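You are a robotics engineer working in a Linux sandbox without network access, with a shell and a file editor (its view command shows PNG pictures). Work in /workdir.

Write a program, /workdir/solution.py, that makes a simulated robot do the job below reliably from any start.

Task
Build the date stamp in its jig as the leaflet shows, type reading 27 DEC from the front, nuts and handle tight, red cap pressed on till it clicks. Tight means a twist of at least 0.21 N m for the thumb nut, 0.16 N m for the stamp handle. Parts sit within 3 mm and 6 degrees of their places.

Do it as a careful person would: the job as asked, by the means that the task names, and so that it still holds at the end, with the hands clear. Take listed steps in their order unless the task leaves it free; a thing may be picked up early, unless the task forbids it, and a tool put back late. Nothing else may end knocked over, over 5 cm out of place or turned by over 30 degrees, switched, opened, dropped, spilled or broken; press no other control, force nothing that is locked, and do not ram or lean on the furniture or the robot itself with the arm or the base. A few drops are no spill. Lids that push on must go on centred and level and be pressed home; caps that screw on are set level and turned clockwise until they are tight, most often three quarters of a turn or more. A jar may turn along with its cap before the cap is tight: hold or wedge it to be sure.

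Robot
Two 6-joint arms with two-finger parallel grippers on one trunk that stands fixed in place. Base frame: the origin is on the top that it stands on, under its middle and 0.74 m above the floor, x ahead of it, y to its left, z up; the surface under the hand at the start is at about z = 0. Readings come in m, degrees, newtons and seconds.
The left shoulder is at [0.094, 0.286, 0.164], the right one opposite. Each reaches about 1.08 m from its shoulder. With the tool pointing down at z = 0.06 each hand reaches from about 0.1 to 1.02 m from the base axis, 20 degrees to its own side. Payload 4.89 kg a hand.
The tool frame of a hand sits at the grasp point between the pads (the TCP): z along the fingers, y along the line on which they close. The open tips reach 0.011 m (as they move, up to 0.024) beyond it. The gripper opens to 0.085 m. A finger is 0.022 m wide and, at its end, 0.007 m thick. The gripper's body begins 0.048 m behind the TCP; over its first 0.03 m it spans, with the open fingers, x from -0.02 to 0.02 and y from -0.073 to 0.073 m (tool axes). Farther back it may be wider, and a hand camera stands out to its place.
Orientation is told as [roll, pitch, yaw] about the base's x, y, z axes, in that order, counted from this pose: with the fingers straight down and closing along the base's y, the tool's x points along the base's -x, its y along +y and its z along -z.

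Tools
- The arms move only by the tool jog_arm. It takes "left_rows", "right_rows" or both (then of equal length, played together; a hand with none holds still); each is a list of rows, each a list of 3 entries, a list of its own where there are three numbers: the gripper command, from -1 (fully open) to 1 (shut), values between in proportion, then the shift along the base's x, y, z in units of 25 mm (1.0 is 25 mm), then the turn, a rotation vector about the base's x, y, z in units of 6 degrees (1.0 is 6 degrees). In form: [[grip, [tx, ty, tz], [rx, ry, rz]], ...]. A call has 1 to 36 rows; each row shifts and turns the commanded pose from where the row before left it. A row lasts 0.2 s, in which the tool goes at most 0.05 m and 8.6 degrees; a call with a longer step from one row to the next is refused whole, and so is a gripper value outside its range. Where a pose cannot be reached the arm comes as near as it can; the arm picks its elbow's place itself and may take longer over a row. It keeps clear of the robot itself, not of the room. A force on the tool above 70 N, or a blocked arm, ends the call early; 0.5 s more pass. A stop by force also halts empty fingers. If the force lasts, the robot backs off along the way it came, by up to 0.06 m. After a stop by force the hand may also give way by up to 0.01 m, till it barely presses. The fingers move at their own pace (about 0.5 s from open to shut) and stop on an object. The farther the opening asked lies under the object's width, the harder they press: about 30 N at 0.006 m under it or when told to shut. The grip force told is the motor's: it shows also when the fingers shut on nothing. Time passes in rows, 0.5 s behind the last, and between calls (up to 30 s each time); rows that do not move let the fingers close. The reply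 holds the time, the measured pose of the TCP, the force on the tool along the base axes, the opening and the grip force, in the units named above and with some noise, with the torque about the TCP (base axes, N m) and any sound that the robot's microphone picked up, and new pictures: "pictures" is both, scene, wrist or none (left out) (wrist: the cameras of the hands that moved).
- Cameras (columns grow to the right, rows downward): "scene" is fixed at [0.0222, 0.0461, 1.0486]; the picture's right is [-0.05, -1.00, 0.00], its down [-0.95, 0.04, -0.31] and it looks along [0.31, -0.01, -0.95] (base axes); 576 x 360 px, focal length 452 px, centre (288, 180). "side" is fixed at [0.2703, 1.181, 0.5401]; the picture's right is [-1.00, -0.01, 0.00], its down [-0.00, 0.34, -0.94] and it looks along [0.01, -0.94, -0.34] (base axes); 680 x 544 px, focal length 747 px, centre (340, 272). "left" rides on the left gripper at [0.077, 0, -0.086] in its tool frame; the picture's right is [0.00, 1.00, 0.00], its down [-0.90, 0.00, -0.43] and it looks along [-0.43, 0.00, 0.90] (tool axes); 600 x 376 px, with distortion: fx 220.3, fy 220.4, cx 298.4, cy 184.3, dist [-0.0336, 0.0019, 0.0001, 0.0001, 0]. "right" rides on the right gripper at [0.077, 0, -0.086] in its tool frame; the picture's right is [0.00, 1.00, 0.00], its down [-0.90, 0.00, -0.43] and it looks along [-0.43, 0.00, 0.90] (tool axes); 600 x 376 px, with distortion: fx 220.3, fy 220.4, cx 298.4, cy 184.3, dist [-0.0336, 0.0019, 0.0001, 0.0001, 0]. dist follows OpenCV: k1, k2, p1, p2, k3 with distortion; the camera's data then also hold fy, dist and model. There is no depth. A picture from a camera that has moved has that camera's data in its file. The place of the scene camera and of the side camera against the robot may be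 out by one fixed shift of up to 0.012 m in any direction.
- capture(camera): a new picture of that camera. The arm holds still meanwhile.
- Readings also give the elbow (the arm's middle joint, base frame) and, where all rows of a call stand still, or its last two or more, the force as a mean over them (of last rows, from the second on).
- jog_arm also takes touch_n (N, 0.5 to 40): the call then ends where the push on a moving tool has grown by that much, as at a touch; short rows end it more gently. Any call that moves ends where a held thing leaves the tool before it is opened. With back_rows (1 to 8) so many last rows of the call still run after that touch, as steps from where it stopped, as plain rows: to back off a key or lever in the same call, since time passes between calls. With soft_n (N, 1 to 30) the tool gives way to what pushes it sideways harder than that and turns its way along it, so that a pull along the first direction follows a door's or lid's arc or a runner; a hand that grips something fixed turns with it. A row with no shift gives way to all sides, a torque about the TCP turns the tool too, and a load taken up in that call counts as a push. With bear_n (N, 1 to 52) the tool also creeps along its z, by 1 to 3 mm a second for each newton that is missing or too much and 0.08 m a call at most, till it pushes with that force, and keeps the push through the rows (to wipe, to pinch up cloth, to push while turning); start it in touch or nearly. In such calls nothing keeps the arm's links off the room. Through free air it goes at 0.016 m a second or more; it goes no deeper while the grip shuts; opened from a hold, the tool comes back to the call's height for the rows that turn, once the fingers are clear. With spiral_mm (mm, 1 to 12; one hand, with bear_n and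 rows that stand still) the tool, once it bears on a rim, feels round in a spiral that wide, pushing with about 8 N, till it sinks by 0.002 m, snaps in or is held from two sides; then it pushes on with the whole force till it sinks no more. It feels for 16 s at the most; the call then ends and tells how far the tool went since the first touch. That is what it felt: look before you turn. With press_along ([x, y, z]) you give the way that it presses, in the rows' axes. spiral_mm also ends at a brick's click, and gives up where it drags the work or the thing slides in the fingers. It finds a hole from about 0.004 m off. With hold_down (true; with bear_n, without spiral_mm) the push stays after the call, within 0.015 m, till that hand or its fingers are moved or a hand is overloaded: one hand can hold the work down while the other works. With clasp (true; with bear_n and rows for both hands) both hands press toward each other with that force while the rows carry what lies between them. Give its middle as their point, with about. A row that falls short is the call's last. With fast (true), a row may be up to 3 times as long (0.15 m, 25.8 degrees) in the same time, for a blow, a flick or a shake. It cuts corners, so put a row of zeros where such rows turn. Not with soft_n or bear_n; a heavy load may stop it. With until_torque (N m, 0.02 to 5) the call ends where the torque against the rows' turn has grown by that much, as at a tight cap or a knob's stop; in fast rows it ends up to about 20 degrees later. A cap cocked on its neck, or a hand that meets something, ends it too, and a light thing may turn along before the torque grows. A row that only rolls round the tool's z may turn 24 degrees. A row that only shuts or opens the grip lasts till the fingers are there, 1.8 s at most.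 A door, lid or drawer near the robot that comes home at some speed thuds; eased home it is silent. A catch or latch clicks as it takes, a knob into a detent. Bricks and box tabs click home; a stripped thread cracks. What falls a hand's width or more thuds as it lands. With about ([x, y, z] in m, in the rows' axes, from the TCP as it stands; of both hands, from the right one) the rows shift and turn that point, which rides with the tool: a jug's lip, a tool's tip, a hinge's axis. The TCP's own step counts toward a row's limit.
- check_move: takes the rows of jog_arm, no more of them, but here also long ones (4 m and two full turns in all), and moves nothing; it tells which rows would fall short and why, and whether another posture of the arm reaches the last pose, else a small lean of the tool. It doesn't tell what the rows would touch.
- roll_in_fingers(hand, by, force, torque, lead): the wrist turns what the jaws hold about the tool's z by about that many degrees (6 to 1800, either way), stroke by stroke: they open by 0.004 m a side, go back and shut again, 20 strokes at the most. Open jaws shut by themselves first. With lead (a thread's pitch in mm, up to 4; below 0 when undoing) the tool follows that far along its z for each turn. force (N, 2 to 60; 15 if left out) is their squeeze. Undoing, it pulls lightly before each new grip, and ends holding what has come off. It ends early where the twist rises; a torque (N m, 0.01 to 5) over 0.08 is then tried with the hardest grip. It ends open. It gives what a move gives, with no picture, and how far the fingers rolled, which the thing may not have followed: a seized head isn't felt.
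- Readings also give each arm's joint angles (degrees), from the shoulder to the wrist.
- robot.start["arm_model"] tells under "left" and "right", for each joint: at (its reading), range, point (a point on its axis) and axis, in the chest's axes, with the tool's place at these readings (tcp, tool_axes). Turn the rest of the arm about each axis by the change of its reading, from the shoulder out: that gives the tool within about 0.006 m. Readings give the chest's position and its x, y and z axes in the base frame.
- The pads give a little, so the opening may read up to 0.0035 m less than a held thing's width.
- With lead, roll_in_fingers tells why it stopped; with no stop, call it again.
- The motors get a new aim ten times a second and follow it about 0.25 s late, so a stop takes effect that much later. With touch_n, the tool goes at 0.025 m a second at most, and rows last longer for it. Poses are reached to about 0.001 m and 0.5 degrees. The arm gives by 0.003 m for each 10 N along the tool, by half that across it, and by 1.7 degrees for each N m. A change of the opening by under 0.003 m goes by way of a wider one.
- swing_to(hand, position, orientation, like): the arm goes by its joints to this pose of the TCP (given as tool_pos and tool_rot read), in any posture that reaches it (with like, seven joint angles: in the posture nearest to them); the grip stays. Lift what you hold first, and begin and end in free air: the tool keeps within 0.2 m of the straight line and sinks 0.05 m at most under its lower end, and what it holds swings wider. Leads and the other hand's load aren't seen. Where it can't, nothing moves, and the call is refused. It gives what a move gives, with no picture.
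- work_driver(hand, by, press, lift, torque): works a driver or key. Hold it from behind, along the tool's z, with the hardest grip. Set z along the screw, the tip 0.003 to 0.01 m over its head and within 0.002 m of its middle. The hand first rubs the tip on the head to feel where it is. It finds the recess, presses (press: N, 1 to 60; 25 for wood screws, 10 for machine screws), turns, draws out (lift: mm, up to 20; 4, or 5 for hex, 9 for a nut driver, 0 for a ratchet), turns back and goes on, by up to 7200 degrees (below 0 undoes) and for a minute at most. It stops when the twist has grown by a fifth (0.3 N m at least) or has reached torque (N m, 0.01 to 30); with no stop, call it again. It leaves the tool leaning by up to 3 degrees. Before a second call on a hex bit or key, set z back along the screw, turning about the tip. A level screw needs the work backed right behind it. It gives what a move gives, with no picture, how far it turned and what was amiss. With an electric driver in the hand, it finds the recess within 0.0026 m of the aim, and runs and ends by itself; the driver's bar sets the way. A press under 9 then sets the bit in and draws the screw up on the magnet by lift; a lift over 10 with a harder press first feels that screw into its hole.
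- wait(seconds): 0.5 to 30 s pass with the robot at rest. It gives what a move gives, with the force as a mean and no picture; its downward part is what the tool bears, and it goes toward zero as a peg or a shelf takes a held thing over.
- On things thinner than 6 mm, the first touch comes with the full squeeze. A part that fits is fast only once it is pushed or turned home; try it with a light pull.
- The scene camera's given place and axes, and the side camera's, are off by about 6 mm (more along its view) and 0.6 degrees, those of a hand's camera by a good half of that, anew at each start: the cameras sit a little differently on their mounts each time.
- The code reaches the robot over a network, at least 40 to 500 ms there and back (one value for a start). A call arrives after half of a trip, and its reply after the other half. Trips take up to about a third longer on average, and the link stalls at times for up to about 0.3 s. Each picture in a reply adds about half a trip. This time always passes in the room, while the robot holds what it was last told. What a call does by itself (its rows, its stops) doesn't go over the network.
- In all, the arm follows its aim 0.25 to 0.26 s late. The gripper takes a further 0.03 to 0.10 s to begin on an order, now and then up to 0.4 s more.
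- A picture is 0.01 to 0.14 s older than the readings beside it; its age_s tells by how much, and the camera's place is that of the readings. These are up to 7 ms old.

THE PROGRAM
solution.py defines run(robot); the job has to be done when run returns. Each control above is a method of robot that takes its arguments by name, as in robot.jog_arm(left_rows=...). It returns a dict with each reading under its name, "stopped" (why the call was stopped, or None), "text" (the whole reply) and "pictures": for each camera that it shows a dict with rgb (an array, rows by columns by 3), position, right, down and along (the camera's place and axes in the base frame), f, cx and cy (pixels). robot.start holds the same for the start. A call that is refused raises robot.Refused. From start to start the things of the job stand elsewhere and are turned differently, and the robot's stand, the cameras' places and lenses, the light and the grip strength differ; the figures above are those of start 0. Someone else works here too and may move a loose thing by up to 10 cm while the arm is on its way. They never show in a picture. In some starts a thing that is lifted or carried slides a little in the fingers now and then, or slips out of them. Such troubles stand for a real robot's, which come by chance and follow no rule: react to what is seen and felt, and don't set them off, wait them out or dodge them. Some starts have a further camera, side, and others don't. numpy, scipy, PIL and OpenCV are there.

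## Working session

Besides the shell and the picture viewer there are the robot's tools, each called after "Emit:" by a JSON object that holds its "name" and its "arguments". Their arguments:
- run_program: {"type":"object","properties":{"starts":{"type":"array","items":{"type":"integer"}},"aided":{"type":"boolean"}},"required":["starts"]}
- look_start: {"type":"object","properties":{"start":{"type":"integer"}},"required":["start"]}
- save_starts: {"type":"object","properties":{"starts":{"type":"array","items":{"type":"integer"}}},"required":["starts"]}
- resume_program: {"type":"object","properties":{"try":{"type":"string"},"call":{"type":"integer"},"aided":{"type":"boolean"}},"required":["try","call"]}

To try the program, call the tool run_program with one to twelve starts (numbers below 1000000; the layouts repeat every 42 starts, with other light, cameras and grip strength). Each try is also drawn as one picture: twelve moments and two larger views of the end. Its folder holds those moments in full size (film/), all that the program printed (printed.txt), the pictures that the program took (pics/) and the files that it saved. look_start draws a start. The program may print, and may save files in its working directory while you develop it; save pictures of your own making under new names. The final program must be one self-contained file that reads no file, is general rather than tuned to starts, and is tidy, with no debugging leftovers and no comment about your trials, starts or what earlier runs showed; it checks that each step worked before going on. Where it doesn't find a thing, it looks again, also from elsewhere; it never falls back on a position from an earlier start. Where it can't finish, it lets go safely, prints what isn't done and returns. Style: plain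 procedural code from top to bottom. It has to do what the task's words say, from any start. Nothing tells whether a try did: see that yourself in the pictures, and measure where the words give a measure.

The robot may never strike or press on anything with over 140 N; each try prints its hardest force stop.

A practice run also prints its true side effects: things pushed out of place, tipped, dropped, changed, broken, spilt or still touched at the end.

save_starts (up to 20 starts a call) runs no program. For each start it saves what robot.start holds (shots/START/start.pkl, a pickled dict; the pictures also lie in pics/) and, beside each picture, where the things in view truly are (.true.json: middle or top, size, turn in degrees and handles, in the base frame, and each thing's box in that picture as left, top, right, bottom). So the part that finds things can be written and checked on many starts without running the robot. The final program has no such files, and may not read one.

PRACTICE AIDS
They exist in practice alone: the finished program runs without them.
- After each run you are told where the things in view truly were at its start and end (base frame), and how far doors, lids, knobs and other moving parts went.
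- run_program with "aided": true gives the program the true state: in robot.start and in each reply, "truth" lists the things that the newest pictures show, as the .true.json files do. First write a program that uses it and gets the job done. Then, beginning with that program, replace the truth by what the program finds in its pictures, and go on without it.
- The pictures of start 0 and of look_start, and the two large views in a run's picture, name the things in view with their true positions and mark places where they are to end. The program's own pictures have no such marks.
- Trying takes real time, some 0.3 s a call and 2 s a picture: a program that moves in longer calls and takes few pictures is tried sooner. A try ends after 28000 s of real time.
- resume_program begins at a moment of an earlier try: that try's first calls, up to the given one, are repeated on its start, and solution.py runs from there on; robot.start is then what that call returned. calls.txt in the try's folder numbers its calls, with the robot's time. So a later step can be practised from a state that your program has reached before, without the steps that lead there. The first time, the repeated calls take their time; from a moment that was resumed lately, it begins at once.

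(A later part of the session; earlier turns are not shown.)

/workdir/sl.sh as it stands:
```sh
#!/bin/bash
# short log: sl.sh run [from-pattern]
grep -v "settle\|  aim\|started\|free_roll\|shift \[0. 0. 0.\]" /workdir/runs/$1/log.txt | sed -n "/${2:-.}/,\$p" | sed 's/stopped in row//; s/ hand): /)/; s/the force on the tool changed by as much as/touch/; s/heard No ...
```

Emit:
{"name": "run_program", "arguments": {"starts": [322,296,327,308,302,334], "aided": true}}

```text
start 322: the program ran to its end; ended at 987 s after 694 calls; force stops 0; side effects: none; picture: runs/044_start322/film.png
truly, at the start (base frame, m): type block letter c middle [0.18, 0.247, 0.026], turned -90.0 degrees; type block seven middle [0.272, 0.303, 0.02], turned 53.0 degrees; type block letter e middle [0.18, 0.133, 0.026], turned -90.0 degrees; type block two middle [0.333, 0.187, 0.02], turned -69.0 degrees; type block letter d middle [0.24, 0.171, 0.026], turned -90.0 degrees; stamp top plate middle [0.287, -0.018, 0.011], turned 88.0 degrees; thumb nut middle [0.161, -0.239, 0.016], turned -154.0 degrees; thumb nut middle [0.168, -0.298, 0.016], turned 58.0 degrees; stamp handle middle [0.18, -0.365, 0.045], turned -90.0 degrees; red handle cap middle [0.171, -0.46, 0.012], turned -65.0 degrees; date stamp leaflet middle [0.471, -0.296, 0.133], turned -87.0 degrees; green staff t-shirt middle [0.457, 0.093, 0.044]; light switch rocker middle [0.635, 0.4, 0.453], turned to 7.0 degrees (shut -7.0, open 7.0); type block five middle [0.24, 0.133, 0.026], turned -90.0 degrees; type block letter n middle [0.24, 0.209, 0.026], turned -90.0 degrees; type case middle [0.21, 0.19, 0.013], turned -90.0 degrees
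truly, at the end (base frame, m): type block letter c middle [0.211, -0.108, 0.034], turned -90.0 degrees; type block seven middle [0.209, -0.027, 0.034], turned -90.0 degrees; type block letter e middle [0.21, -0.084, 0.034], turned -90.0 degrees; type block two middle [0.21, -0.002, 0.034], turned -90.0 degrees; type block letter d middle [0.21, -0.06, 0.034], turned -90.0 degrees; stamp top plate middle [0.21, -0.055, 0.064], turned 90.0 degrees; thumb nut middle [0.209, 0.027, 0.069], turned -48.0 degrees; thumb nut middle [0.21, -0.137, 0.069], turned -87.0 degrees; stamp handle middle [0.21, -0.055, 0.099], turned 143.0 degrees; red handle cap middle [0.21, -0.055, 0.136], turned 85.0 degrees; date stamp leaflet middle [0.471, -0.296, 0.133], turned -87.0 degrees; light switch rocker middle [0.635, 0.4, 0.453], turned to 7.0 degrees (shut -7.0, open 7.0); stamp parts board middle [0.21, -0.335, 0.011], turned -90.0 degrees; type block letter n middle [0.24, 0.209, 0.026], turned -90.0 degrees; type case middle [0.21, 0.19, 0.013], turned -90.0 degrees
truly, parts that move: light switch rocker turns from -7 (shut) to 7 (open) degrees: 7 at the start, 7 to 7 on the way, 7 at the end
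type block 2: fitted
type block 7: fitted
type block D: fitted
type block E: fitted
type block C: fitted
top plate: fitted
left thumb nut: fitted
right thumb nut: fitted
handle: fitted
red cap: fitted

start 296: the program ran to its end; ended at 2044 s after 1239 calls; force stops 0; side effects: stamp frame tipped; stamp frame was pushed out of place; picture: runs/044_start296/film.png
truly, at the start (base frame, m): type block letter c middle [0.184, 0.242, 0.026], turned -85.0 degrees; type block seven middle [0.126, 0.11, 0.02], turned 119.0 degrees; type block letter e middle [0.194, 0.128, 0.026], turned -85.0 degrees; type block two middle [0.206, 0.312, 0.02], turned -36.0 degrees; type block letter d middle [0.251, 0.172, 0.026], turned -85.0 degrees; stamp top plate middle [0.334, -0.192, 0.011], turned 107.0 degrees; thumb nut middle [0.16, -0.234, 0.016], turned -85.0 degrees; thumb nut middle [0.165, -0.292, 0.016], turned -85.0 degrees; stamp handle middle [0.171, -0.352, 0.045], turned -85.0 degrees; date stamp leaflet middle [0.501, -0.327, 0.133], turned -91.0 degrees; green staff t-shirt middle [0.457, 0.093, 0.044]; type block letter n middle [0.247, 0.209, 0.026], turned -85.0 degrees; type block five middle [0.254, 0.134, 0.026], turned -85.0 degrees
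truly, at the end (base frame, m): type block letter c middle [0.363, -0.071, 0.021], turned -84.0 degrees; type block seven middle [0.355, 0.011, 0.021], turned -84.0 degrees; type block letter e middle [0.361, -0.047, 0.021], turned -84.0 degrees; type block two middle [0.353, 0.035, 0.022], turned -84.0 degrees; type block letter d middle [0.359, -0.023, 0.021], turned -84.0 degrees; stamp top plate middle [0.388, -0.014, 0.018], turned -84.0 degrees; thumb nut middle [0.385, 0.067, 0.018], turned 111.0 degrees; thumb nut middle [0.401, -0.096, 0.018], turned 159.0 degrees; stamp handle middle [0.171, -0.352, 0.045], turned -85.0 degrees; light switch rocker middle [0.636, 0.4, 0.453], turned to 7.0 degrees (shut -7.0, open 7.0); date stamp leaflet middle [0.501, -0.327, 0.133], turned -91.0 degrees; stamp parts board middle [0.198, -0.319, 0.011], turned -85.0 degrees; type block letter n middle [0.247, 0.209, 0.026], turned -85.0 degrees; type case middle [0.219, 0.188, 0.013], turned -85.0 degrees; type block five middle [0.254, 0.134, 0.026], turned -85.0 degrees; type block one middle [0.191, 0.166, 0.026], turned -85.0 degrees
truly, parts that move: light switch rocker turns from -7 (shut) to 7 (open) degrees: 7 at the start, 7 to 7 on the way, 7 at the end
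type block 2: fitted
type block 7: fitted
type block D: fitted
type block E: fitted
type block C: fitted
top plate: fitted
left thumb nut: fitted
right thumb nut: fitted
left thumb nut: the nut does not come free; looking again
left thumb nut: the nut slipped out of the fingers; looking again
left thumb nut: the nut is not where it was; looking again
left thumb nut: the nut has moved; looking again
left thumb nut: the fingers met something on the way to the nut; looking again
Stopped: the left thumb nut would not go to its place. Not done: left thumb nut, handle, red cap.

start 327: the program ran to its end; ended at 1243 s after 707 calls; force stops 0; side effects: none; picture: runs/044_start327/film.png
truly, at the start (base frame, m): type block letter c middle [0.285, 0.328, 0.026], turned -80.0 degrees; type block seven middle [0.241, 0.258, 0.02], turned 86.0 degrees; type block letter e middle [0.305, 0.216, 0.026], turned -80.0 degrees; type block two middle [0.102, 0.29, 0.02], turned 115.0 degrees; type block letter d middle [0.357, 0.264, 0.026], turned -80.0 degrees; stamp top plate middle [0.189, -0.117, 0.011], turned -122.0 degrees; thumb nut middle [0.28, -0.147, 0.016], turned -90.0 degrees; thumb nut middle [0.28, -0.205, 0.016], turned -90.0 degrees; stamp handle middle [0.295, -0.265, 0.045], turned 41.0 degrees; red handle cap middle [0.155, -0.349, 0.008], turned -117.0 degrees; date stamp leaflet middle [0.558, -0.183, 0.133], turned -91.0 degrees; green staff t-shirt middle [0.557, 0.193, 0.044]; type block letter n middle [0.351, 0.301, 0.026], turned -80.0 degrees; type block five middle [0.364, 0.226, 0.026], turned -80.0 degrees; stamp frame middle [0.31, 0.045, 0.048], turned -90.0 degrees; type case middle [0.325, 0.277, 0.013],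 turned -80.0 degrees
truly, at the end (base frame, m): type block letter c middle [0.311, -0.008, 0.034], turned -90.0 degrees; type block seven middle [0.31, 0.074, 0.034], turned -90.0 degrees; type block letter e middle [0.31, 0.016, 0.034], turned -90.0 degrees; type block two middle [0.309, 0.098, 0.034], turned -90.0 degrees; type block letter d middle [0.31, 0.04, 0.034], turned -90.0 degrees; stamp top plate middle [0.311, 0.045, 0.064], turned -90.0 degrees; thumb nut middle [0.31, 0.127, 0.069], turned 120.0 degrees; thumb nut middle [0.31, -0.037, 0.069], turned -87.0 degrees; stamp handle middle [0.311, 0.045, 0.099], turned -149.0 degrees; red handle cap middle [0.311, 0.045, 0.136], turned -77.0 degrees; type block letter n middle [0.351, 0.301, 0.026], turned -80.0 degrees; date stamp leaflet middle [0.558, -0.183, 0.133], turned -91.0 degrees; type case middle [0.325, 0.277, 0.013], turned -80.0 degrees; type block one middle [0.298, 0.253, 0.026], turned -80.0 degrees; type block five middle [0.364, 0.226, 0.026], turned -80.0 degrees; stamp parts board middle [0.31, -0.235, 0.011], turned -90.0 degrees
type block 2: fitted
type block 7: fitted
type block D: fitted
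type block E: fitted
type block C: fitted
top plate: the plate has moved; looking again
top plate: fitted
left thumb nut: fitted
right thumb nut: fitted
handle: fitted
red cap: fitted

start 308: the program ran to its end; ended at 976 s after 634 calls; force stops 0; side effects: none; picture: runs/044_start308/film.png
truly, at the start (base frame, m): type block letter c middle [0.27, 0.363, 0.026], turned -66.0 degrees; type block seven middle [0.26, 0.197, 0.02], turned 168.0 degrees; type block letter e middle [0.318, 0.26, 0.026], turned -66.0 degrees; type block two middle [0.228, 0.092, 0.02], turned -51.0 degrees; type block letter d middle [0.356, 0.319, 0.026], turned -66.0 degrees; stamp top plate middle [0.403, -0.213, 0.011], turned -104.0 degrees; thumb nut middle [0.268, -0.139, 0.016], turned -88.0 degrees; thumb nut middle [0.269, -0.23, 0.016], turned -114.0 degrees; stamp handle middle [0.264, -0.322, 0.045], turned 13.0 degrees; red handle cap middle [0.18, -0.376, 0.008], turned -54.0 degrees; date stamp leaflet middle [0.601, -0.185, 0.133], turned -89.0 degrees; stamp frame middle [0.31, 0.045, 0.048], turned -90.0 degrees; blue stamp jig middle [0.31, 0.045, 0.014], turned -90.0 degrees; green staff t-shirt middle [0.557, 0.193, 0.044]; type block letter n middle [0.341, 0.354, 0.026], turned -66.0 degrees; type block five middle [0.372, 0.284, 0.026], turned -66.0 degrees
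truly, at the end (base frame, m): type block letter c middle [0.31, -0.008, 0.034], turned -90.0 degrees; type block seven middle [0.31, 0.074, 0.034], turned -90.0 degrees; type block letter e middle [0.31, 0.016, 0.034], turned -90.0 degrees; type block two middle [0.31, 0.098, 0.034], turned -90.0 degrees; type block letter d middle [0.31, 0.041, 0.034], turned -90.0 degrees; stamp top plate middle [0.309, 0.046, 0.064], turned -90.0 degrees; thumb nut middle [0.31, 0.127, 0.069], turned 73.0 degrees; thumb nut middle [0.31, -0.037, 0.069], turned 111.0 degrees; stamp handle middle [0.309, 0.046, 0.099], turned -162.0 degrees; red handle cap middle [0.309, 0.046, 0.136], turned 92.0 degrees; type block letter n middle [0.34, 0.354, 0.026], turned -66.0 degrees; type block five middle [0.371, 0.284, 0.026], turned -66.0 degrees; type case middle [0.321, 0.324, 0.013], turned -66.0 degrees; type block one middle [0.301, 0.294, 0.026], turned -66.0 degrees; date stamp leaflet middle [0.601, -0.185, 0.133], turned -89.0 degrees; stamp parts board middle [0.301, -0.226, 0.011], turned -88.0 degrees
type block 2: fitted
type block 7: fitted
type block D: fitted
type block E: fitted
type block C: fitted
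top plate: fitted
left thumb nut: the fingers missed the nut; looking again
left thumb nut: fitted
right thumb nut: fitted
handle: fitted
red cap: fitted

start 302: the program ran to its end; ended at 1225 s after 683 calls; force stops 0; side effects: none; picture: runs/044_start302/film.png
truly, at the start (base frame, m): type block letter c middle [0.33, 0.347, 0.026], turned -90.0 degrees; type block seven middle [0.456, 0.266, 0.01], turned 10.0 degrees; type block letter e middle [0.33, 0.233, 0.026], turned -90.0 degrees; type block two middle [0.279, 0.161, 0.02], turned 97.0 degrees; type block letter d middle [0.39, 0.271, 0.026], turned -90.0 degrees; stamp top plate middle [0.257, -0.266, 0.011], turned 97.0 degrees; thumb nut middle [0.35, -0.161, 0.016], turned 88.0 degrees; thumb nut middle [0.33, -0.205, 0.016], turned -90.0 degrees; stamp handle middle [0.33, -0.265, 0.045], turned -90.0 degrees; red handle cap middle [0.33, -0.323, 0.016], turned -90.0 degrees; date stamp leaflet middle [0.615, -0.196, 0.133], turned -101.0 degrees; type block letter n middle [0.39, 0.309, 0.026], turned -90.0 degrees; type case middle [0.36, 0.29, 0.013], turned -90.0 degrees; type block five middle [0.39, 0.233, 0.026], turned -90.0 degrees; type block one middle [0.33, 0.271, 0.026], turned -90.0 degrees; green staff t-shirt middle [0.607, 0.193, 0.044]
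truly, at the end (base frame, m): type block letter c middle [0.36, -0.008, 0.034], turned -90.0 degrees; type block seven middle [0.359, 0.074, 0.034], turned -90.0 degrees; type block letter e middle [0.36, 0.016, 0.034], turned -90.0 degrees; type block two middle [0.36, 0.098, 0.034], turned -90.0 degrees; type block letter d middle [0.36, 0.039, 0.034], turned -90.0 degrees; stamp top plate middle [0.36, 0.045, 0.064], turned 90.0 degrees; thumb nut middle [0.36, 0.127, 0.069], turned -5.0 degrees; thumb nut middle [0.36, -0.037, 0.069], turned 95.0 degrees; stamp handle middle [0.36, 0.045, 0.099], turned 126.0 degrees; red handle cap middle [0.36, 0.045, 0.136], turned -39.0 degrees; type block letter n middle [0.39, 0.309, 0.026], turned -90.0 degrees; type block one middle [0.33, 0.271, 0.026], turned -90.0 degrees; type case middle [0.36, 0.29, 0.013], turned -90.0 degrees; stamp parts board middle [0.36, -0.235, 0.011], turned -90.0 degrees; type block five middle [0.39, 0.233, 0.026], turned -90.0 degrees; date stamp leaflet middle [0.615, -0.196, 0.133], turned -101.0 degrees
type block 2: fitted
type block 7: fitted
type block D: fitted
type block E: fitted
type block C: fitted
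top plate: fitted
left thumb nut: fitted
right thumb nut: fitted
handle: fitted
red cap: fitted

start 334: the program ran to its end; ended at 1128 s after 742 calls; force stops 0; side effects: none; picture: runs/044_start334/film.png
truly, at the start (base frame, m): type block letter c middle [0.259, 0.295, 0.026], turned -99.0 degrees; type block seven middle [0.166, 0.362, 0.02], turned -66.0 degrees; type block letter e middle [0.24, 0.183, 0.026], turned -99.0 degrees; type block two middle [0.386, 0.192, 0.02], turned -39.0 degrees; type block letter d middle [0.306, 0.211, 0.026], turned -99.0 degrees; stamp top plate middle [0.352, -0.337, 0.016], turned 125.0 degrees; thumb nut middle [0.224, -0.197, 0.016], turned -87.0 degrees; thumb nut middle [0.243, -0.24, 0.016], turned -9.0 degrees; stamp handle middle [0.23, -0.315, 0.045], turned -87.0 degrees; red handle cap middle [0.235, -0.394, 0.016], turned 82.0 degrees; date stamp leaflet middle [0.538, -0.255, 0.133], turned -87.0 degrees; green staff t-shirt middle [0.507, 0.143, 0.044]; type block letter n middle [0.312, 0.248, 0.026], turned -99.0 degrees; stamp frame middle [0.26, -0.005, 0.048], turned -90.0 degrees; blue stamp jig middle [0.26, -0.005, 0.014], turned -90.0 degrees; stamp parts board middle [0.258, -0.283, 0.011], turned -87.0 degrees
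truly, at the end (base frame, m): type block letter c middle [0.261, -0.059, 0.034], turned -89.0 degrees; type block seven middle [0.26, 0.023, 0.034], turned -90.0 degrees; type block letter e middle [0.261, -0.035, 0.034], turned -90.0 degrees; type block two middle [0.26, 0.047, 0.034], turned -90.0 degrees; type block letter d middle [0.26, -0.011, 0.034], turned -90.0 degrees; stamp top plate middle [0.261, -0.006, 0.065], turned -90.0 degrees; thumb nut middle [0.26, 0.077, 0.069], turned 44.0 degrees; thumb nut middle [0.261, -0.087, 0.07], turned -25.0 degrees; stamp handle middle [0.261, -0.006, 0.099], turned 73.0 degrees; red handle cap middle [0.261, -0.005, 0.136], turned -174.0 degrees; date stamp leaflet middle [0.538, -0.255, 0.133], turned -87.0 degrees; light switch rocker middle [0.685, 0.45, 0.453], turned to 7.0 degrees (shut -7.0, open 7.0); type block letter n middle [0.312, 0.248, 0.026], turned -99.0 degrees; stamp parts board middle [0.258, -0.283, 0.011], turned -87.0 degrees; type case middle [0.279, 0.234, 0.013], turned -99.0 degrees; type block one middle [0.246, 0.22, 0.026], turned -99.0 degrees
truly, parts that move: light switch rocker turns from -7 (shut) to 7 (open) degrees: 7 at the start, 7 to 7 on the way, 7 at the end
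type block 2: fitted
type block 7: fitted
type block D: fitted
type block E: fitted
type block C: fitted
top plate: fitted
left thumb nut: fitted
right thumb nut: fitted
handle: fitted
red cap: the cap slipped out of the fingers; looking again
red cap: fitted
```

```bash
cd /workdir; ./sl.sh 044_start296 "step left thumb" 200 | head -120
```

```text
[346 533s] ==== step left thumb nut real 371 cpu 40
[346 533s] == install left thumb nut
[346 533s]  plan cpu 0.5 right direct=False plain=False w28 open46 cost6.4 lean 12 roll 19 grip [ 3.   2.5 28.7]
[352 541s]  sight v[68, 69] nut at [ 159.6 -234.2   15.5] tilt 0 s0.77  ERR [-0.4 -0.2 -0.5] tilt 0 cpu 0.2
[352 541s]  plan cpu 0.1 right direct=False plain=False w28 open46 cost6.4 lean 12 roll 24 grip [ 3.   2.5 28.7]
[356 545s]  confirm nut at [ 159.6 -234.1   15.5] tilt 0 s0.78  ERR [-0.4 -0.1 -0.5] tilt 0
[359 552s]  grasp width 28.1 in_hand [-1.7 -0.  29.7]
[364 560s]    stop jog_arm {'touch_n': 4}  12 (right)touch  F [-0.6, 0.3, 0.9] Tz -0.02 z 29.4  
[367 567s]  set_down [ 322.1 -227.    57.8] cpu 0.3
[367 567s]  plan cpu 0.2 right direct=True plain=True w28 open46 cost-0.3 lean 0 roll 29 grip [ 0.   0.  29.1]
[373 572s]  sight v[71, 72] nut at [ 314.1 -234.8    7.5] tilt 0 s0.86  ERR [ 0.1  0.2 -0.5] tilt 0 cpu 0.2
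[373 572s]  plan cpu 0.2 right direct=True plain=True w28 open46 cost-0.3 lean 0 roll 21 grip [ 0.   0.  29.1]
[377 577s]  confirm nut at [ 314.1 -234.8    7.5] tilt 0 s0.86  ERR [ 0.1  0.2 -0.5] tilt 0
[382 586s]  grasp width 27.9 in_hand [ 0.4  0.  29.3]
[400 616s]    stop jog_arm {'touch_n': 4}  5 (right)touch   F [-0.8, -1.1, -0.2] Tz 0.02 z 105.0  
[401 618s]    bear {'bear_n': 8, 'spiral_mm': 3} {'right_tool_pos': [0.2092, 0.0275, 0.0965], 'right_contact_force': [-0.6, -0.7, 1.5]}
[401 618s]    stop jog_arm {'bear_n': 8, 'spiral_mm': 3}  3 (right)it sank and bears again, or is held from two  F [-0.6, -0.7, 1.5] Tz -0.03 z 96.5  
[401 623s]  lower_onto True
[423 695s]  run_down 4.4 z 92.3
[432 705s]  sits_right v[76, 77] True [[2.1 1.8 0. ]]  ERR [ 0.2 -0.5  0.3] tilt 0
[432 705s] ==== step right thumb nut real 521 cpu 44
[432 705s] == install right thumb nut
[432 705s]  plan cpu 0.1 right direct=False plain=False w28 open46 cost7.3 lean 24 roll 46 grip [ 1.3  7.5 27.5]
[438 712s]  sight v[78, 79] nut at [ 165.3 -291.8   15.5] tilt 0 s0.73  ERR [ 0.3  0.2 -0.5] tilt 0 cpu 0.2
[438 712s]  plan cpu 0.1 right direct=False plain=False w28 open46 cost7.2 lean 24 roll 47 grip [ 1.3  7.5 27.5]
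[442 716s]  confirm nut at [ 165.3 -291.9   15.5] tilt 0 s0.75  ERR [ 0.3  0.1 -0.5] tilt 0
[448 727s]  grasp width 25.9 in_hand [-4.   0.  28.2]
[453 735s]    stop jog_arm {'touch_n': 4}  14 (right)touch  F [-1.0, 1.1, 0.1] Tz -0.01 z 27.6  
[456 743s]  set_down [ 319.7 -235.7   63.2] cpu 0.3
[456 743s]  plan cpu 0.2 right direct=True plain=True w28 open46 cost-0.3 lean 0 roll 74 grip [ 0.   0.  29.1]
[462 749s]  sight v[81, 82] nut at [ 315.4 -259.8    7.5] tilt 0 s0.88  ERR [ 0.4  0.2 -0.5] tilt 0 cpu 0.2
[462 749s]  plan cpu 0.2 right direct=True plain=True w28 open46 cost-0.3 lean 0 roll 111 grip [ 0.   0.  29.1]
[466 754s]  confirm nut at [ 315.4 -259.7    7.5] tilt 0 s0.89  ERR [ 0.4  0.3 -0.5] tilt 0
[470 762s]  grasp width 27.1 in_hand [-0.6  0.  28.6]
[489 790s]    stop jog_arm {'touch_n': 4}  8 (right)touch   F [0.8, -0.9, -0.6] Tz 0.0 z 96.2  
[489 793s]  lower_onto True
[511 867s]  run_down 4.8 z 93.3
[520 877s]  sits_right v[86, 87] True [[0.6 1.3 0. ]]  ERR [ 0.2 -0.3 -0.2] tilt 0
[520 877s] ==== step handle real 681 cpu 47
[520 877s] == install left thumb nut
[520 877s]  plan cpu 0.2 left direct=True plain=True w28 open46 cost-0.3 lean 0 roll 43 grip [ 0.   0.  29.1]
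[528 889s]  plan cpu 0.2 left direct=True plain=True w28 open46 cost-0.3 lean 0 roll 44 grip [ 0.   0.  29.1]
[532 893s]  confirm nut at [210.5  27.7  70.5] tilt 0 s0.84  ERR [ 0.5 -0.3 -0.5] tilt 0
[535 900s]  grasp width 27.3 in_hand [ 0.2  0.  31.1]
[544 927s]    stop jog_arm {'until_torque': 0.08}  6 (left)snug; the comm  F [-1.5, -0.8, 0.6] Tz -0.07 z 91.9  
[544 930s]  run_down 3.5 z 91.9
[545 930s]    stop roll_in_fingers {'hand': 'left', 'by': 540, 'lead': 1.0, 'torque': 0.28} the twist at the wrist rose to the torque asked for  F [0.8, -0.5, -0.7] Tz -0.01 z 91.4  11.0
[545 942s]  tighten True
[554 951s]  sits_right v[91, 92] False [[ 2.6 -0.2  0. ]]  ERR [-0.2  0.2  0.3] tilt 0
[554 951s]  plan cpu 0.1 left direct=True plain=True w28 open46 cost-0.3 lean 0 roll 81 grip [ 0.   0.  29.1]
[560 957s]  plan cpu 0.1 left direct=True plain=True w28 open46 cost-0.3 lean 0 roll 81 grip [ 0.   0.  29.1]
[564 961s]  confirm nut at [210.7  27.2  69. ] tilt 0 s0.86  ERR [-0.3  0.2  0. ] tilt 0
[569 971s]  grasp width 26.5 in_hand [ 0.1  0.  30.5]
[570 971s]    stop jog_arm {'until_torque': 0.08}  2 (left)snug; the comm  F [-1.5, 1.3, 1.2] Tz -0.12 z 91.9  
[570 972s]  run_down 2.0 z 91.9
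[571 972s]    stop roll_in_fingers {'hand': 'left', 'by': 540, 'lead': 1.0, 'torque': 0.28} the twist at the wrist rose to the torque asked for  F [1.0, 0.2, -0.1] Tz 0.0 z 91.9  2.0
[571 983s]  tighten True
[580 993s]  sits_right v[96, 97] False [[2.6 0.1 0. ]]  ERR [0.8 0.3 0.6] tilt 0
[580 993s]  plan cpu 0.1 left direct=True plain=True w28 open46 cost-0.3 lean 0 roll 82 grip [ 0.   0.  29.1]
[586 999s]  plan cpu 0.1 left direct=True plain=True w28 open46 cost-0.3 lean 0 roll 80 grip [ 0.   0.  29.1]
[590 1003s]  confirm nut at [210.3  27.5  69.6] tilt 0 s0.87  ERR [0.3 0.5 0.6] tilt 0
[595 1013s]  grasp width 27.3 in_hand [ 0.2  0.  29.6]
[596 1013s]    stop jog_arm {'until_torque': 0.08}  3 (left)snug; the comm  F [0.1, 0.9, -0.7] Tz -0.14 z 91.7  
[596 1014s]  run_down 2.6 z 91.7
[597 1014s]    stop roll_in_fingers {'hand': 'left', 'by': 540, 'lead': 1.0, 'torque': 0.28} the twist at the wrist rose to the torque asked for  F [0.6, 0.2, 0.2] Tz -0.03 z 91.8  2.0
[597 1025s]  tighten True
[606 1035s]  sits_right v[101, 102] False [[ 2.7 -0.5  0. ]]  ERR [0.7 0.6 0. ] tilt 0
[606 1035s]  plan cpu 0.1 left direct=True plain=True w28 open46 cost-0.3 lean 0 roll 64 grip [ 0.   0.  29.1]
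[612 1041s]  plan cpu 0.1 left direct=True plain=True w28 open46 cost-0.3 lean 0 roll 69 grip [ 0.   0.  29.1]
[616 1045s]  confirm nut at [210.3  27.6  69.6] tilt 0 s0.84  ERR [0.3 0.6 0.6] tilt 0
[620 1052s]  grasp width 26.1 in_hand [-0.5  0.  29.6]
[621 1052s]    stop jog_arm {'until_torque': 0.08}  2 (left)snug; the comm  F [-1.0, 0.2, 0.5] Tz -0.23 z 91.7  
[621 1054s]  run_down 2.6 z 91.7
[622 1054s]    stop roll_in_fingers {'hand': 'left', 'by': 540, 'lead': 1.0, 'torque': 0.28} the twist at the wrist rose to the torque asked for  F [0.0, 0.6, 0.1] Tz 0.0 z 91.7  2.0
[622 1064s]  tighten True
[631 1074s]  sits_right v[106, 107] False [[ 2.9 -0.5  0. ]]  ERR [ 0.5 -0.2  0. ] tilt 0
[631 1074s]  plan cpu 0.1 left direct=True plain=True w28 open46 cost-0.3 lean 0 roll 60 grip [ 0.   0.  29.1]
[637 1080s]  plan cpu 0.1 left direct=True plain=True w28 open46 cost-0.3 lean 0 roll 68 grip [ 0.   0.  29.1]
[641 1084s]  confirm nut at [210.5  27.7  69. ] tilt 0 s0.85  ERR [ 0.5 -0.3  0. ] tilt 0
[645 1092s]  grasp width 26.6 in_hand [-0.6  0.  28.2]
[646 1092s]    stop jog_arm {'until_torque': 0.08}  2 (left)snug; the comm  F [-1.3, 0.0, 1.5] Tz -0.27 z 89.5  
[646 1094s]  run_down 2.0 z 89.5
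[647 1094s]    stop roll_in_fingers {'hand': 'left', 'by': 540, 'lead': 1.0, 'torque': 0.28} the twist at the wrist rose to the torque asked for  F [0.2, -0.5, -0.5] Tz -0.01 z 89.5  2.0
[647 1106s]  tighten True
[656 1115s]  sits_right v[111, 112] False [[ 2.9 -0.4  0. ]]  ERR [0.6 0.  0.1] tilt 0
[656 1115s]  plan cpu 0.1 left direct=True plain=True w28 open46 cost-0.3 lean 0 roll 58 grip [ 0.   0.  29.1]
[662 1122s]  plan cpu 0.1 left direct=True plain=True w28 open46 cost-0.3 lean 0 roll 58 grip [ 0.   0.  29.1]
[666 1125s]  confirm nut at [210.3  27.9  69.6] tilt 0 s0.85  ERR [ 0.3 -0.1  0.6] tilt 0
[670 1133s]  grasp width 26.3 in_hand [ 0.5  0.  29.3]
[671 1133s]    stop jog_arm {'until_torque': 0.08}  2 (left)snug; the comm  F [-0.4, 0.4, 0.2] Tz -0.21 z 91.4  
[671 1134s]  run_down 2.6 z 91.4
[672 1134s]    stop roll_in_fingers {'hand': 'left', 'by': 540, 'lead': 1.0, 'torque': 0.28} the twist at the wrist rose to the torque asked for  F [0.4, 0.4, 0.5] Tz 0.01 z 91.3  2.0
[672 1146s]  tighten True
[681 1156s]  sits_right v[116, 117] False [[ 2.8 -0.5  0. ]]  ERR [ 0.6  0.6 -0. ] tilt 0
[681 1156s]  plan cpu 0.1 left direct=True plain=True w28 open46 cost-0.3 lean 0 roll 59 grip [ 0.   0.  29.1]
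[687 1162s]  plan cpu 0.1 left direct=True plain=True w28 open46 cost-0.3 lean 0 roll 55 grip [ 0.   0.  29.1]
[691 1166s]  confirm nut at [210.4  27.5  69.5] tilt 0 s0.85  ERR [0.4 0.5 0.5] tilt 0
[695 1173s]  grasp width 26.1 in_hand [-0.2  0.  29.1]
[696 1173s]    stop jog_arm {'until_torque': 0.08}  2 (left)snug; the comm  F [-1.9, 0.4, 0.0] Tz -0.28 z 91.1  
[696 1174s]  run_down 2.5 z 91.1
[697 1174s]    stop roll_in_fingers {'hand': 'left', 'by': 540, 'lead': 1.0, 'torque': 0.28} the twist at the wrist rose to the torque asked for  F [0.2, 0.0, 0.4] Tz 0.02 z 91.1  2.0
[697 1185s]  tighten True
[706 1194s]  sits_right v[121, 122] False [[ 2.8 -0.1  0. ]]  ERR [0.6 0.4 0.4] tilt 0
[706 1194s]  plan cpu 0.1 left direct=True plain=True w28 open46 cost-0.3 lean 0 roll 56 grip [ 0.   0.  29.1]
[712 1201s]  plan cpu 0.1 left direct=True plain=True w28 open46 cost-0.3 lean 0 roll 59 grip [ 0.   0.  29.1]
[716 1205s]  confirm nut at [210.7  27.7  68.7] tilt 0 s0.84  ERR [ 0.7  0.7 -0.3] tilt 0
[720 1212s]  grasp width 27.0 in_hand [ 0.6  0.  30.2]
[721 1212s]    stop jog_arm {'until_torque': 0.08}  3 (left)snug; the comm  F [-1.5, 0.0, 0.3] Tz -0.27 z 91.4  
[721 1214s]  run_down 1.7 z 91.4
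[722 1214s]    stop roll_in_fingers {'hand': 'left', 'by': 540, 'lead': 1.0, 'torque': 0.28} the twist at the wrist rose to the torque asked for  F [-0.5, 0.4, -0.6] Tz 0.0 z 91.3  2.0
[722 1225s]  tighten True
[731 1235s]  sits_right v[126, 127] False [[ 2.5 -0.2  0. ]]  ERR [-0.1 -0.4  0.3] tilt 0
[731 1235s]  plan cpu 0.1 left direct=True plain=True w28 open46 cost-0.3 lean 0 roll 47 grip [ 0.   0.  29.1]
[737 1241s]  plan cpu 0.1 left direct=True plain=True w28 open46 cost-0.3 lean 0 roll 46 grip [ 0.   0.  29.1]
[741 1245s]  confirm nut at [210.6  27.6  69.5] tilt 0 s0.85  ERR [-0.4 -0.4  0.5] tilt 0
[745 1253s]  grasp width 26.4 in_hand [ 0.2  0.  28.5]
[746 1253s]    stop jog_arm {'until_torque': 0.08}  2 (left)snug; the comm  F [-0.7, -0.1, -0.5] Tz 0.13 z 90.5  
[746 1254s]  run_down 2.5 z 90.5
[747 1254s]    stop roll_in_fingers {'hand': 'left', 'by': 540, 'lead': 1.0, 'torque': 0.28} the twist at the wrist rose to the torque asked for  F [-0.1, -1.1, -0.7] Tz -0.01 z 90.5  0.0
[747 1265s]  tighten True
```

```bash
cd /workdir; head -30 runs/044_start296/log.txt | cut -c1-200; grep "  aim" runs/044_start296/log.txt | cut -c1-160 | head -30; ./sl.sh 044_start296 "^\[747 " 170 | grep -v " plan " | head -60
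```

```text
[60 78s] calibrate [93. 90. 93. 86. 91. 93.] n=18 [(array([ 1.4,  1.1, -3.1]), array([-0.4,  0. ,  0.4])), (array([-0.7, -1.4,  0.4]), array([-0.2, -0.5,  0.3]))]
[60 78s] survey cpu 26 {'left': 561, 'right': -684, 'back': 612} views 18
[60 78s]        jig at [209.8 -55.1  14. ] tilt 0 s0.00  ERR [-0.2 -0.1  0. ] tilt 0
[60 78s]        frame at [209.9 -55.2  50.5] tilt 0 s0.00  ERR [-0.1 -0.2  2.5] tilt 0 dyaw -0.0
[60 78s]        board at [ 197.4 -319.4   10.5] tilt 0 s0.72  ERR [-0.6 -0.4 -0.5] tilt 0
[60 78s]        case at [219.1 187.8  13. ] tilt 0 s0.66  ERR [ 0.1 -0.2  0. ] tilt 0
[60 78s]        leaflet at [ 502.5 -327.5  132.5] tilt 0 s0.55  ERR [ 1.5 -0.5 -0.5] tilt 0
[60 78s]        handle at [ 170.4 -352.1   44.4] tilt 0 s0.68  ERR [-0.6 -0.1 -0.6] tilt 0
[60 78s]        cap at [ 149.9 -489.     7.5] tilt 0 s0.92  ERR [-0.1 -1.  -0.5] tilt 0
[60 78s]        nut at [ 159.5 -234.1   15.5] tilt 0 s0.77  ERR [-0.5 -0.1 -0.5] tilt 0
[60 78s]        nut at [ 164.9 -291.9   15.5] tilt 0 s0.72  ERR [-0.1  0.1 -0.5] tilt 0
[60 78s]        plate at [ 333.9 -192.3   10.5] tilt 0 s0.75  ERR [-0.1 -0.3 -0.5] tilt 0 dyaw -0.2
[60 78s]        block5 at [254.1 133.5  26.3] tilt 0 s0.86 m0.90  ERR [ 0.1 -0.5  0.3] tilt 0 dyaw 0.4
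[60 78s]        blockE at [194.3 128.3  26.7] tilt 0 s0.85 m0.92  ERR [0.3 0.3 0.7] tilt 0 dyaw 0.3
[60 78s]        blockD at [250.8 171.4  26.6] tilt 0 s0.84 m0.91  ERR [-0.2 -0.6  0.6] tilt 0 dyaw 0.7
[60 78s]        blockN at [247.5 209.2  26.3] tilt 0 s0.82 m0.88  ERR [0.5 0.2 0.3] tilt 0 dyaw -0.2
[60 78s]        block2 at [206.1 311.8  20. ] tilt 0 s0.77 m0.87  ERR [ 0.1 -0.2  0. ] tilt 0 dyaw -0.8
[60 78s]        block1 at [190.9 166.1  26.4] tilt 0 s0.75 m0.89  ERR [-0.1  0.1  0.4] tilt 0 dyaw 0.3
[60 78s]        block7 at [125.7 110.6  20. ] tilt 0 s0.75 m0.90  ERR [-0.3  0.6  0. ] tilt 0 dyaw 0.2
[60 78s]        blockC at [184.4 241.7  26.2] tilt 0 s0.71 m0.87  ERR [ 0.4 -0.3  0.2] tilt 0 dyaw 0.4
[60 78s] ==== step type block 2 real 106 cpu 27
[60 78s] == install type block 2
[60 78s]  plan cpu 0.3 left direct=False plain=False w24 open42 cost7.3 lean 24 roll 154 grip [ 7.2 -0.  46.3]
[66 107s]  sight v[18, 19] block2 at [205.  312.8  20. ] tilt 0 s0.74 m0.90  ERR [-1.   0.8 -0. ] tilt 0 dyaw -0.2 cpu 0.6
[66 107s]  plan cpu 0.1 left direct=False plain=False w24 open42 cost7.2 lean 24 roll 154 grip [ 7.2 -0.  46.3]
[70 112s]  confirm block2 at [205.  312.8  20. ] tilt 0 s0.76 m0.92  ERR [-1.   0.8 -0. ] tilt 0 dyaw -0.2
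[76 123s]   settle n4 [ 0.4 -0.5  1.2] [-0.1 -0.1  0. ]
[77 124s]  grasp width 23.9 in_hand [12.1  0.  46.7]
[82 130s]    stop jog_arm {'touch_n': 4} stopped in row 13 (left hand): the force on the tool changed by as much as  heard None F [-0.3, -0.1, 0.8] Tz 0.03 z 47.7  
[85 138s]  set_down [337.8 352.3  86.2] cpu 0.1
[103 163s]   aim [ -0.4   0.6 -57.2] base [209.8 -55.2  -0. ]  ERR [-0.2 -0.2  2.5] tilt 0 dyaw -0.1
[110 174s]   aim [ -0.1  -0.2 -22.7] base [209.7 -55.2  -0. ]  ERR [-0.3 -0.2  2.5] tilt 0 dyaw -0.0
[144 234s]   aim [ -2.3   2.1 -53.8] base [209.2 -55.2  -0. ]  ERR [0.2 0.8 2.5] tilt 0 dyaw -0.0
[148 240s]   aim [ -0.3   0.5 -25. ] base [209.2 -55.1  -0. ]  ERR [0.2 0.9 2.5] tilt 0 dyaw -0.1
[185 294s]   aim [ -0.   -0.5 -56. ] base [209.6 -54.3  -0. ]  ERR [-0.4 -0.3  2.5] tilt 0 dyaw -0.0
[191 303s]   aim [ -0.4   0.7 -25.1] base [209.5 -53.7  -0. ]  ERR [-0.5  0.3  2.5] tilt 0 dyaw -0.1
[223 349s]   aim [ -2.   -0.3 -54.2] base [209.4 -53.7  -0. ]  ERR [0.4 0.3 2.5] tilt 0 dyaw -0.0
[226 353s]   aim [ -0.8   0.1 -25.5] base [209.2 -53.8  -0. ]  ERR [0.2 0.2 2.5] tilt 0 dyaw -0.1
[288 446s]   aim [  0.   -3.7 -56. ] base [209.4 -53.9  -0. ]  ERR [0.4 1.1 2.5] tilt 0 dyaw -0.1
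[293 454s]   aim [  0.2   0.1 -25.7] base [209.4 -53.8  -0. ]  ERR [0.4 1.2 2.5] tilt 0 dyaw -0.1
[330 511s]   aim [  3.4  -1.4 -57.9] base [210.3 -53.8  -0. ]  ERR [0.3 1.2 2.5] tilt 0 dyaw 0.3
[335 518s]   aim [ -0.    0.  -27.2] base [210.3 -53.8  -0. ]  ERR [0.3 1.2 2.5] tilt 0 dyaw 0.3
[386 596s]   aim [  1.8  -0.3 -50.1] base [211.3 -54.2  -0. ]  ERR [ 1.3 -0.2  2.5] tilt 0 dyaw -0.2
[392 605s]   aim [  0.7   0.5 -18.5] base [211.9 -54.1  -0. ]  ERR [ 1.9 -0.1  2.5] tilt 0 dyaw -0.3
[474 768s]   aim [ -1.7  -1.6 -48.8] base [211.7 -54.3  -0. ]  ERR [ 1.7 -0.3  2.5] tilt 0 dyaw -1.1
[482 781s]   aim [ -0.2  -0.1 -19.9] base [211.6 -54.3  -0. ]  ERR [ 1.6 -0.3  2.5] tilt 0 dyaw -1.3
[747 1254s]    stop roll_in_fingers {'hand': 'left', 'by': 540, 'lead': 1.0, 'torque': 0.28} the twist at the wrist rose to the torque asked for  F [-0.1, -1.1, -0.7] Tz 
[747 1265s]  tighten True
[756 1275s]  sits_right v[131, 132] True [[ 2.3 -0.4  0. ]]  ERR [0.1 0.3 0.5] tilt 0
[756 1275s] == install right thumb nut
[768 1290s]  confirm nut at [ 209.7 -136.9   69.8] tilt 0 s0.83  ERR [-0.3  0.1 -1.2] tilt 0
[771 1296s]  grasp width 27.6 in_hand [ 0.5  0.  29.9]
[772 1296s]    stop jog_arm {'until_torque': 0.08}  9 (right)snug; the com  F [-0.6, -0.4, 0.0] Tz -0.03 z 92.0  
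[772 1300s]  run_down 2.8 z 92.0
[773 1300s]    stop roll_in_fingers {'hand': 'right', 'by': 540, 'lead': 1.0, 'torque': 0.28} the twist at the wrist rose to the torque asked for  F [1.0, 0.0, -0.4] Tz 0
[773 1338s]  tighten True
[782 1348s]  sits_right v[136, 137] True [[ 0.8 -0.   0. ]]  ERR [-0.4 -0.1  0.5] tilt 0
[782 1348s] == install left thumb nut
[794 1363s]  confirm nut at [210.   27.   69.2] tilt 0 s0.84  ERR [-0.  -0.   0.2] tilt 0
[798 1372s]  grasp width 26.0 in_hand [ 0.   0.  28.8]
[799 1372s]    stop jog_arm {'touch_n': 12}  3 (left)touch w  F [0.7, 2.2, 8.5] Tz 0.09 z 97.5  
[812 1388s] search_near cpu 0 [210.8  26.9  74.5] ['nut at [210.4  27.3  77.3] tilt 0 s0.92']
[822 1398s]  confirm nut at [210.3  27.1  76.9] tilt 0 s0.83  ERR [ 0.3  0.1 -0.1] tilt 2
[826 1406s]  grasp width 27.3 in_hand [ 0.3  0.  28.4]
[827 1406s]    stop jog_arm {'until_torque': 0.08}  2 (left)snug; the comm  F [-0.6, 0.4, 1.0] Tz -0.43 z 97.8  
[827 1407s]  run_down 9.9 z 97.8
[828 1407s]    stop roll_in_fingers {'hand': 'left', 'by': 540, 'lead': 1.0, 'torque': 0.28} the twist at the wrist rose to the torque asked for  F [-0.3, -0.3, 0.4] Tz 0
[828 1418s]  tighten True
[837 1428s]  sits_right v[147, 148] False [[2.5 7.4 0. ]]  ERR [-0.1  0.4 -0.1] tilt 2
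[847 1438s]  confirm nut at [210.7  27.2  77.3] tilt 0 s0.83  ERR [-0.3  0.2  0.3] tilt 2
[854 1450s]  grasp width 26.3 in_hand [-0.   0.  29.7]
[855 1450s]    stop jog_arm {'until_torque': 0.08}  2 (left)snug; the comm  F [0.5, -2.2, -0.8] Tz -0.1 z 99.5  
[855 1452s]  run_down 10.3 z 99.5
[856 1452s]    stop roll_in_fingers {'hand': 'left', 'by': 540, 'lead': 1.0, 'torque': 0.28} the twist at the wrist rose to the torque asked for  F [0.9, -0.2, -0.4] Tz 0
[856 1463s]  tighten True
[865 1473s]  sits_right v[152, 153] False [[2.3 7.2 0. ]]  ERR [ 0.2  0.3 -0.3] tilt 2
[875 1483s]  confirm nut at [210.9  28.2  76.8] tilt 0 s0.84  ERR [-0.1  0.2 -0.2] tilt 2
[879 1491s]  grasp width 27.5 in_hand [-0.3  0.  28.6]
[880 1491s]    stop jog_arm {'until_torque': 0.08}  3 (left)snug; the comm  F [-1.0, 1.4, 1.8] Tz -0.04 z 98.0  
[880 1492s]  run_down 9.8 z 98.0
[881 1492s]    stop roll_in_fingers {'hand': 'left', 'by': 540, 'lead': 1.0, 'torque': 0.28} the twist at the wrist rose to the torque asked for  F [-0.3, 0.5, 0.0] Tz 0.
[881 1504s]  tighten True
[890 1513s]  sits_right v[157, 158] False [[2.9 7.5 0. ]]  ERR [-0.2 -0.   0. ] tilt 2
[900 1523s]  confirm nut at [210.9  29.   76.9] tilt 0 s0.83  ERR [-0.1  0.  -0.1] tilt 2
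[903 1529s]  grasp width 27.5 in_hand [ 0.2  0.  28.6]
[904 1529s]    stop jog_arm {'until_torque': 0.08}  3 (left)snug; the comm  F [-0.8, -1.0, 0.0] Tz -0.13 z 98.1  
[904 1531s]  run_down 9.9 z 98.1
[905 1531s]    stop roll_in_fingers {'hand': 'left', 'by': 540, 'lead': 1.0, 'torque': 0.28} the twist at the wrist rose to the torque asked for  F [-0.2, -0.2, 0.2] Tz 0
[905 1542s]  tighten True
[914 1552s]  sits_right v[162, 163] False [[2.8 7.7 0. ]]  ERR [-0.3 -0.4  0.2] tilt 2
[924 1562s]  confirm nut at [210.7  28.6  77.3] tilt 0 s0.83  ERR [-0.3 -0.4  0.3] tilt 2
[928 1569s]  grasp width 26.9 in_hand [-0.6  0.  29.6]
[929 1569s]    stop jog_arm {'until_torque': 0.08}  3 (left)snug; the comm  F [-0.7, 1.1, 0.5] Tz -0.09 z 99.5  
[929 1571s]  run_down 10.3 z 99.5
[930 1571s]    stop roll_in_fingers {'hand': 'left', 'by': 540, 'lead': 1.0, 'torque': 0.28} the twist at the wrist rose to the torque asked for  F [-0.5, 0.1, 0.5] Tz -0
[930 1582s]  tighten True
[939 1591s]  sits_right v[167, 168] False [[2.8 7.7 0. ]]  ERR [-0.1  0.1  0.2] tilt 2
[949 1601s]  confirm nut at [211.1  28.9  76.8] tilt 0 s0.84  ERR [ 0.1 -0.1 -0.2] tilt 2
[955 1612s]  grasp width 28.0 in_hand [ 0.4  0.  28.8]
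[956 1612s]    stop jog_arm {'until_torque': 0.08}  2 (left)snug; the comm  F [-0.9, -1.4, -0.3] Tz -0.37 z 98.1  
[956 1614s]  run_down 9.8 z 98.1
[957 1614s]    stop roll_in_fingers {'hand': 'left', 'by': 540, 'lead': 1.0, 'torque': 0.28} the twist at the wrist rose to the torque asked for  F [0.7, -0.8, 0.1] Tz -0
[957 1626s]  tighten True
[966 1636s]  sits_right v[172, 173] False [[2.9 7.1 0. ]]  ERR [-0.3 -0.3 -0.4] tilt 2
[976 1646s]  confirm nut at [210.6  28.8  76.9] tilt 0 s0.86  ERR [-0.4 -0.2 -0.1] tilt 2
[980 1653s]  grasp width 27.0 in_hand [-0.1  0.  29.2]
```

```bash
cd /workdir; cat > t45.py <<'E'
import glob,re,numpy as np,collections
np.set_printoptions(suppress=True,precision=2)
S=collections.defaultdict(list); B=collections.defaultdict(list); SP=collections.defaultdict(list)
vec=lambda s:np.array([float(x) for x in s.split()])
for f in sorted(glob.glob('runs/0[2-4]*/log.txt')):
    if int(f[5:8])<23: continue
    ref=None;step=None
    for l in open(f):
        m=re.search(r'frame at \[(.*?)\].*ERR \[(.*?)\].*dyaw (\S+)',l)
        if m and ref is None: ref=vec(m[1]); ry=float(m[3])
        m=re.search(r'== install (.*)',l)
        if m: step=m[1]; step='block' if 'block' in step else step
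        m=re.search(r'aim \[(.*?)\] base \[(.*?)\]  ERR \[(.*?)\] tilt \S+( dyaw (\S+))?',l)
        if m and ref is not None:
            b,e=vec(m[2]),vec(m[3]); t=b-e
            S[step].append([e[0],e[1],float(m[5] or 0),*( (ref-t)[:2] if step not in('handle','red cap') else (0,0)),ry])
        m=re.search(r'sits_right v\[.*?\] (\w+) \[+(.*?)\]',l)
        if m and m[2].strip(): B[step].append([*vec(m[2]),m[1]=='True'])
        if ' lower_onto ' in l: SP[step].append(0)
        if "bear {'bear_n': 8" in l: SP[step+' spiral'].append(0)
for k,v in S.items():
    v=np.array(v); print(k,len(v),'mean',v.mean(0),'rms',np.sqrt((v**2).mean(0)),'max',np.abs(v).max(0))
for k,v in B.items():
    v=np.array(v); print(k,len(v),'beside pct',np.percentile(v[:,0],[50,90,97,100]),'above',np.percentile(v[:,1],[0,3,50,97,100]),'false',(v[:,3]==0).sum())
print({k:len(v) for k,v in SP.items()})
E
python3 t45.py
```

```text
red cap 94 mean [ 0.73  6.79  0.    0.    0.   -0.  ] rms [ 4.45 45.27  0.    0.    0.    0.04] max [ 30.4 310.4   0.    0.    0.    0.2]
block 545 mean [-0.03  0.01 -0.06 -0.05  0.01  0.  ] rms [0.44 0.55 0.12 0.5  0.64 0.02] max [3.1 3.5 0.4 2.6 3.5 0.1]
top plate 117 mean [ 0.19  0.12 -0.01 -0.17  0.19  0.  ] rms [0.62 0.65 0.37 0.64 0.69 0.02] max [2.5 1.3 1.5 1.5 1.5 0.1]
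left thumb nut 104 mean [ 0.24  0.22 -0.03 -0.12  0.09  0.  ] rms [0.59 0.54 0.21 0.49 0.67 0.02] max [2.3 1.2 1.  1.1 1.4 0.1]
right thumb nut 110 mean [ 0.25  8.6  -5.11  0.43  8.58  0.  ] rms [18.07 31.84 17.12 18.1  31.96  0.02] max [ 74.2 148.3  72.3  74.7 148.7   0.1]
handle 95 mean [-0.07 -0.23  0.01  0.    0.    0.  ] rms [0.5  0.8  0.27 0.   0.   0.02] max [1.1 2.7 0.8 0.  0.  0.1]
red cap 47 beside pct [0.3 0.7 1.1 2. ] above [-2.6  -1.66 -1.1  -0.4  -0.2 ] false 1
block 541 beside pct [0.6 1.1 1.3 1.9] above [-1.3 -0.9  0.3  1.2  1.5] false 0
top plate 59 beside pct [0.8  1.52 2.03 3.3 ] above [0.   0.07 0.8  3.65 5.5 ] false 5
left thumb nut 139 beside pct [0.9  2.62 2.9  3.3 ] above [-1.1  -0.8   0.1   7.49  7.7 ] false 19
right thumb nut 122 beside pct [0.6  1.1  1.44 1.5 ] above [-0.9  -0.64  0.35  1.9   2.3 ] false 1
handle 47 beside pct [0.6  1.02 1.79 2.2 ] above [0.2  0.34 0.7  1.   1.1 ] false 0
{'red cap': 49, 'block': 275, 'top plate': 57, 'left thumb nut': 50, 'right thumb nut': 57, 'handle': 51, 'left thumb nut spiral': 13, 'red cap spiral': 5, 'top plate spiral': 2, 'right thumb nut spiral': 14, 'handle spiral': 14, 'block spiral': 1}
```

```bash
cd /workdir; cat lg.py; cat ed.py; ls runs | tr '\n' ' '
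```

```text
exec(open('/workdir/data.py').read())
np.set_printoptions(suppress=True,precision=1,linewidth=200)
_cache={}
def log(run):
    if run not in _cache: _cache.clear(); _cache[run]=pickle.load(open(glob.glob(f'/workdir/runs/{run}/log.pkl')[0],'rb'))
    return _cache[run]
def restore(blob):
    st=pickle.loads(blob); st['things']=[dict(t,shape=SHAPES.get(t['kind'],t['shape'])) for t in st['things']]
    st['held']={h:None if i is None else st['things'][i] for h,i in st.pop('held_i').items()}; st.setdefault('leeway',0)
    if not all_of(st,'foot'): st['things']+=[dict(thing('foot', pose(s * (1, 1, 0))), fitted=True) for s in st['shoulder'].values()]
    return st
def getview(run,n,job=None):
    r=log(run)['views'][n]; job=job or restore(r['job'])
    v={k:r[k] for k in ('hand','told','focal','centre','warp','tool','width','truth')}; v['rgb']=cv2.imdecode(r['png'],1); v['mount']=job['mount']; v['n']=n
    v['free']=free_of(v,finger_boxes(v['width']))
    return job,(balance(job,v) if job['grey'] else v)
def held_views(run):
    return [n for n,r in enumerate(log(run)['views']) if any(i is not None for i in pickle.loads(r['job'])['held_i'].values())]
import glob
def sub(a,b,f=None):
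    fs=[f for f in ([f] if f else glob.glob('/workdir/src/p*.py')) if a in open(f).read()]
    assert len(fs)==1,(a,fs); s=open(fs[0]).read(); assert s.count(a)==1,(a,s.count(a)); open(fs[0],'w').write(s.replace(a,b))
def cut(a,b,new):
    "replace from a up to (not including) b; b None = end of file"
    fs=[f for f in glob.glob('/workdir/src/p*.py') if a in open(f).read()]; assert len(fs)==1,(a,fs)
    s=open(fs[0]).read(); i=s.index(a); j=len(s) if b is None else s.index(b,i+1); open(fs[0],'w').write(s[:i]+new+s[j:])
004_start0 005_start0 006_start0 007_start0 008_start26 009_start26 010_start26 011_start26 012_start27 012_start29 012_start34 012_start35 012_start38 012_start8 013_start0 013_start1 014_start0 014_start2 014_start20 014_start28 014_start32 014_start33 014_start37 014_start5 015_start0 015_start26 016_start0 016_start1 016_start26 016_start3 017_start0 017_start1 017_start26 017_start3 018_start44 018_start46 018_start62 018_start69 018_start75 018_start77 018_start79 018_start80 019_start44 019_start50 019_start69 019_start70 019_start71 019_start77 019_start79 019_start80 020_start112 020_start115 020_start117 020_start121 020_start122 020_start86 020_start92 020_start98 021_start112 022_start112 023_start112 024_start131 024_start132 025_start133 025_start135 025_start136 025_start137 025_start138 025_start139 025_start141 025_start142 026_start143 026_start144 026_start145 026_start147 026_start148 026_start149 026_start150 026_start151 027_start143 029_start154 029_start158 029_start160 029_start162 029_start165 029_start166 029_start167 029_start198 030_start166 031_start162 031_start166 032_start162 033_start162 034_start162 035_start170 035_start196 035_start200 035_start201 035_start202 035_start207 035_start209 035_start240 036_start196 037_start196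 038_start212 038_start214 038_start216 038_start224 038_start238 038_start241 038_start243 038_start249 039_start253 039_start254 039_start255 039_start259 039_start261 039_start264 039_start265 039_start280 040_start196 041_start280 042_start280 043_start280 044_start296 044_start302 044_start308 044_start322 044_start327 044_start334 
```

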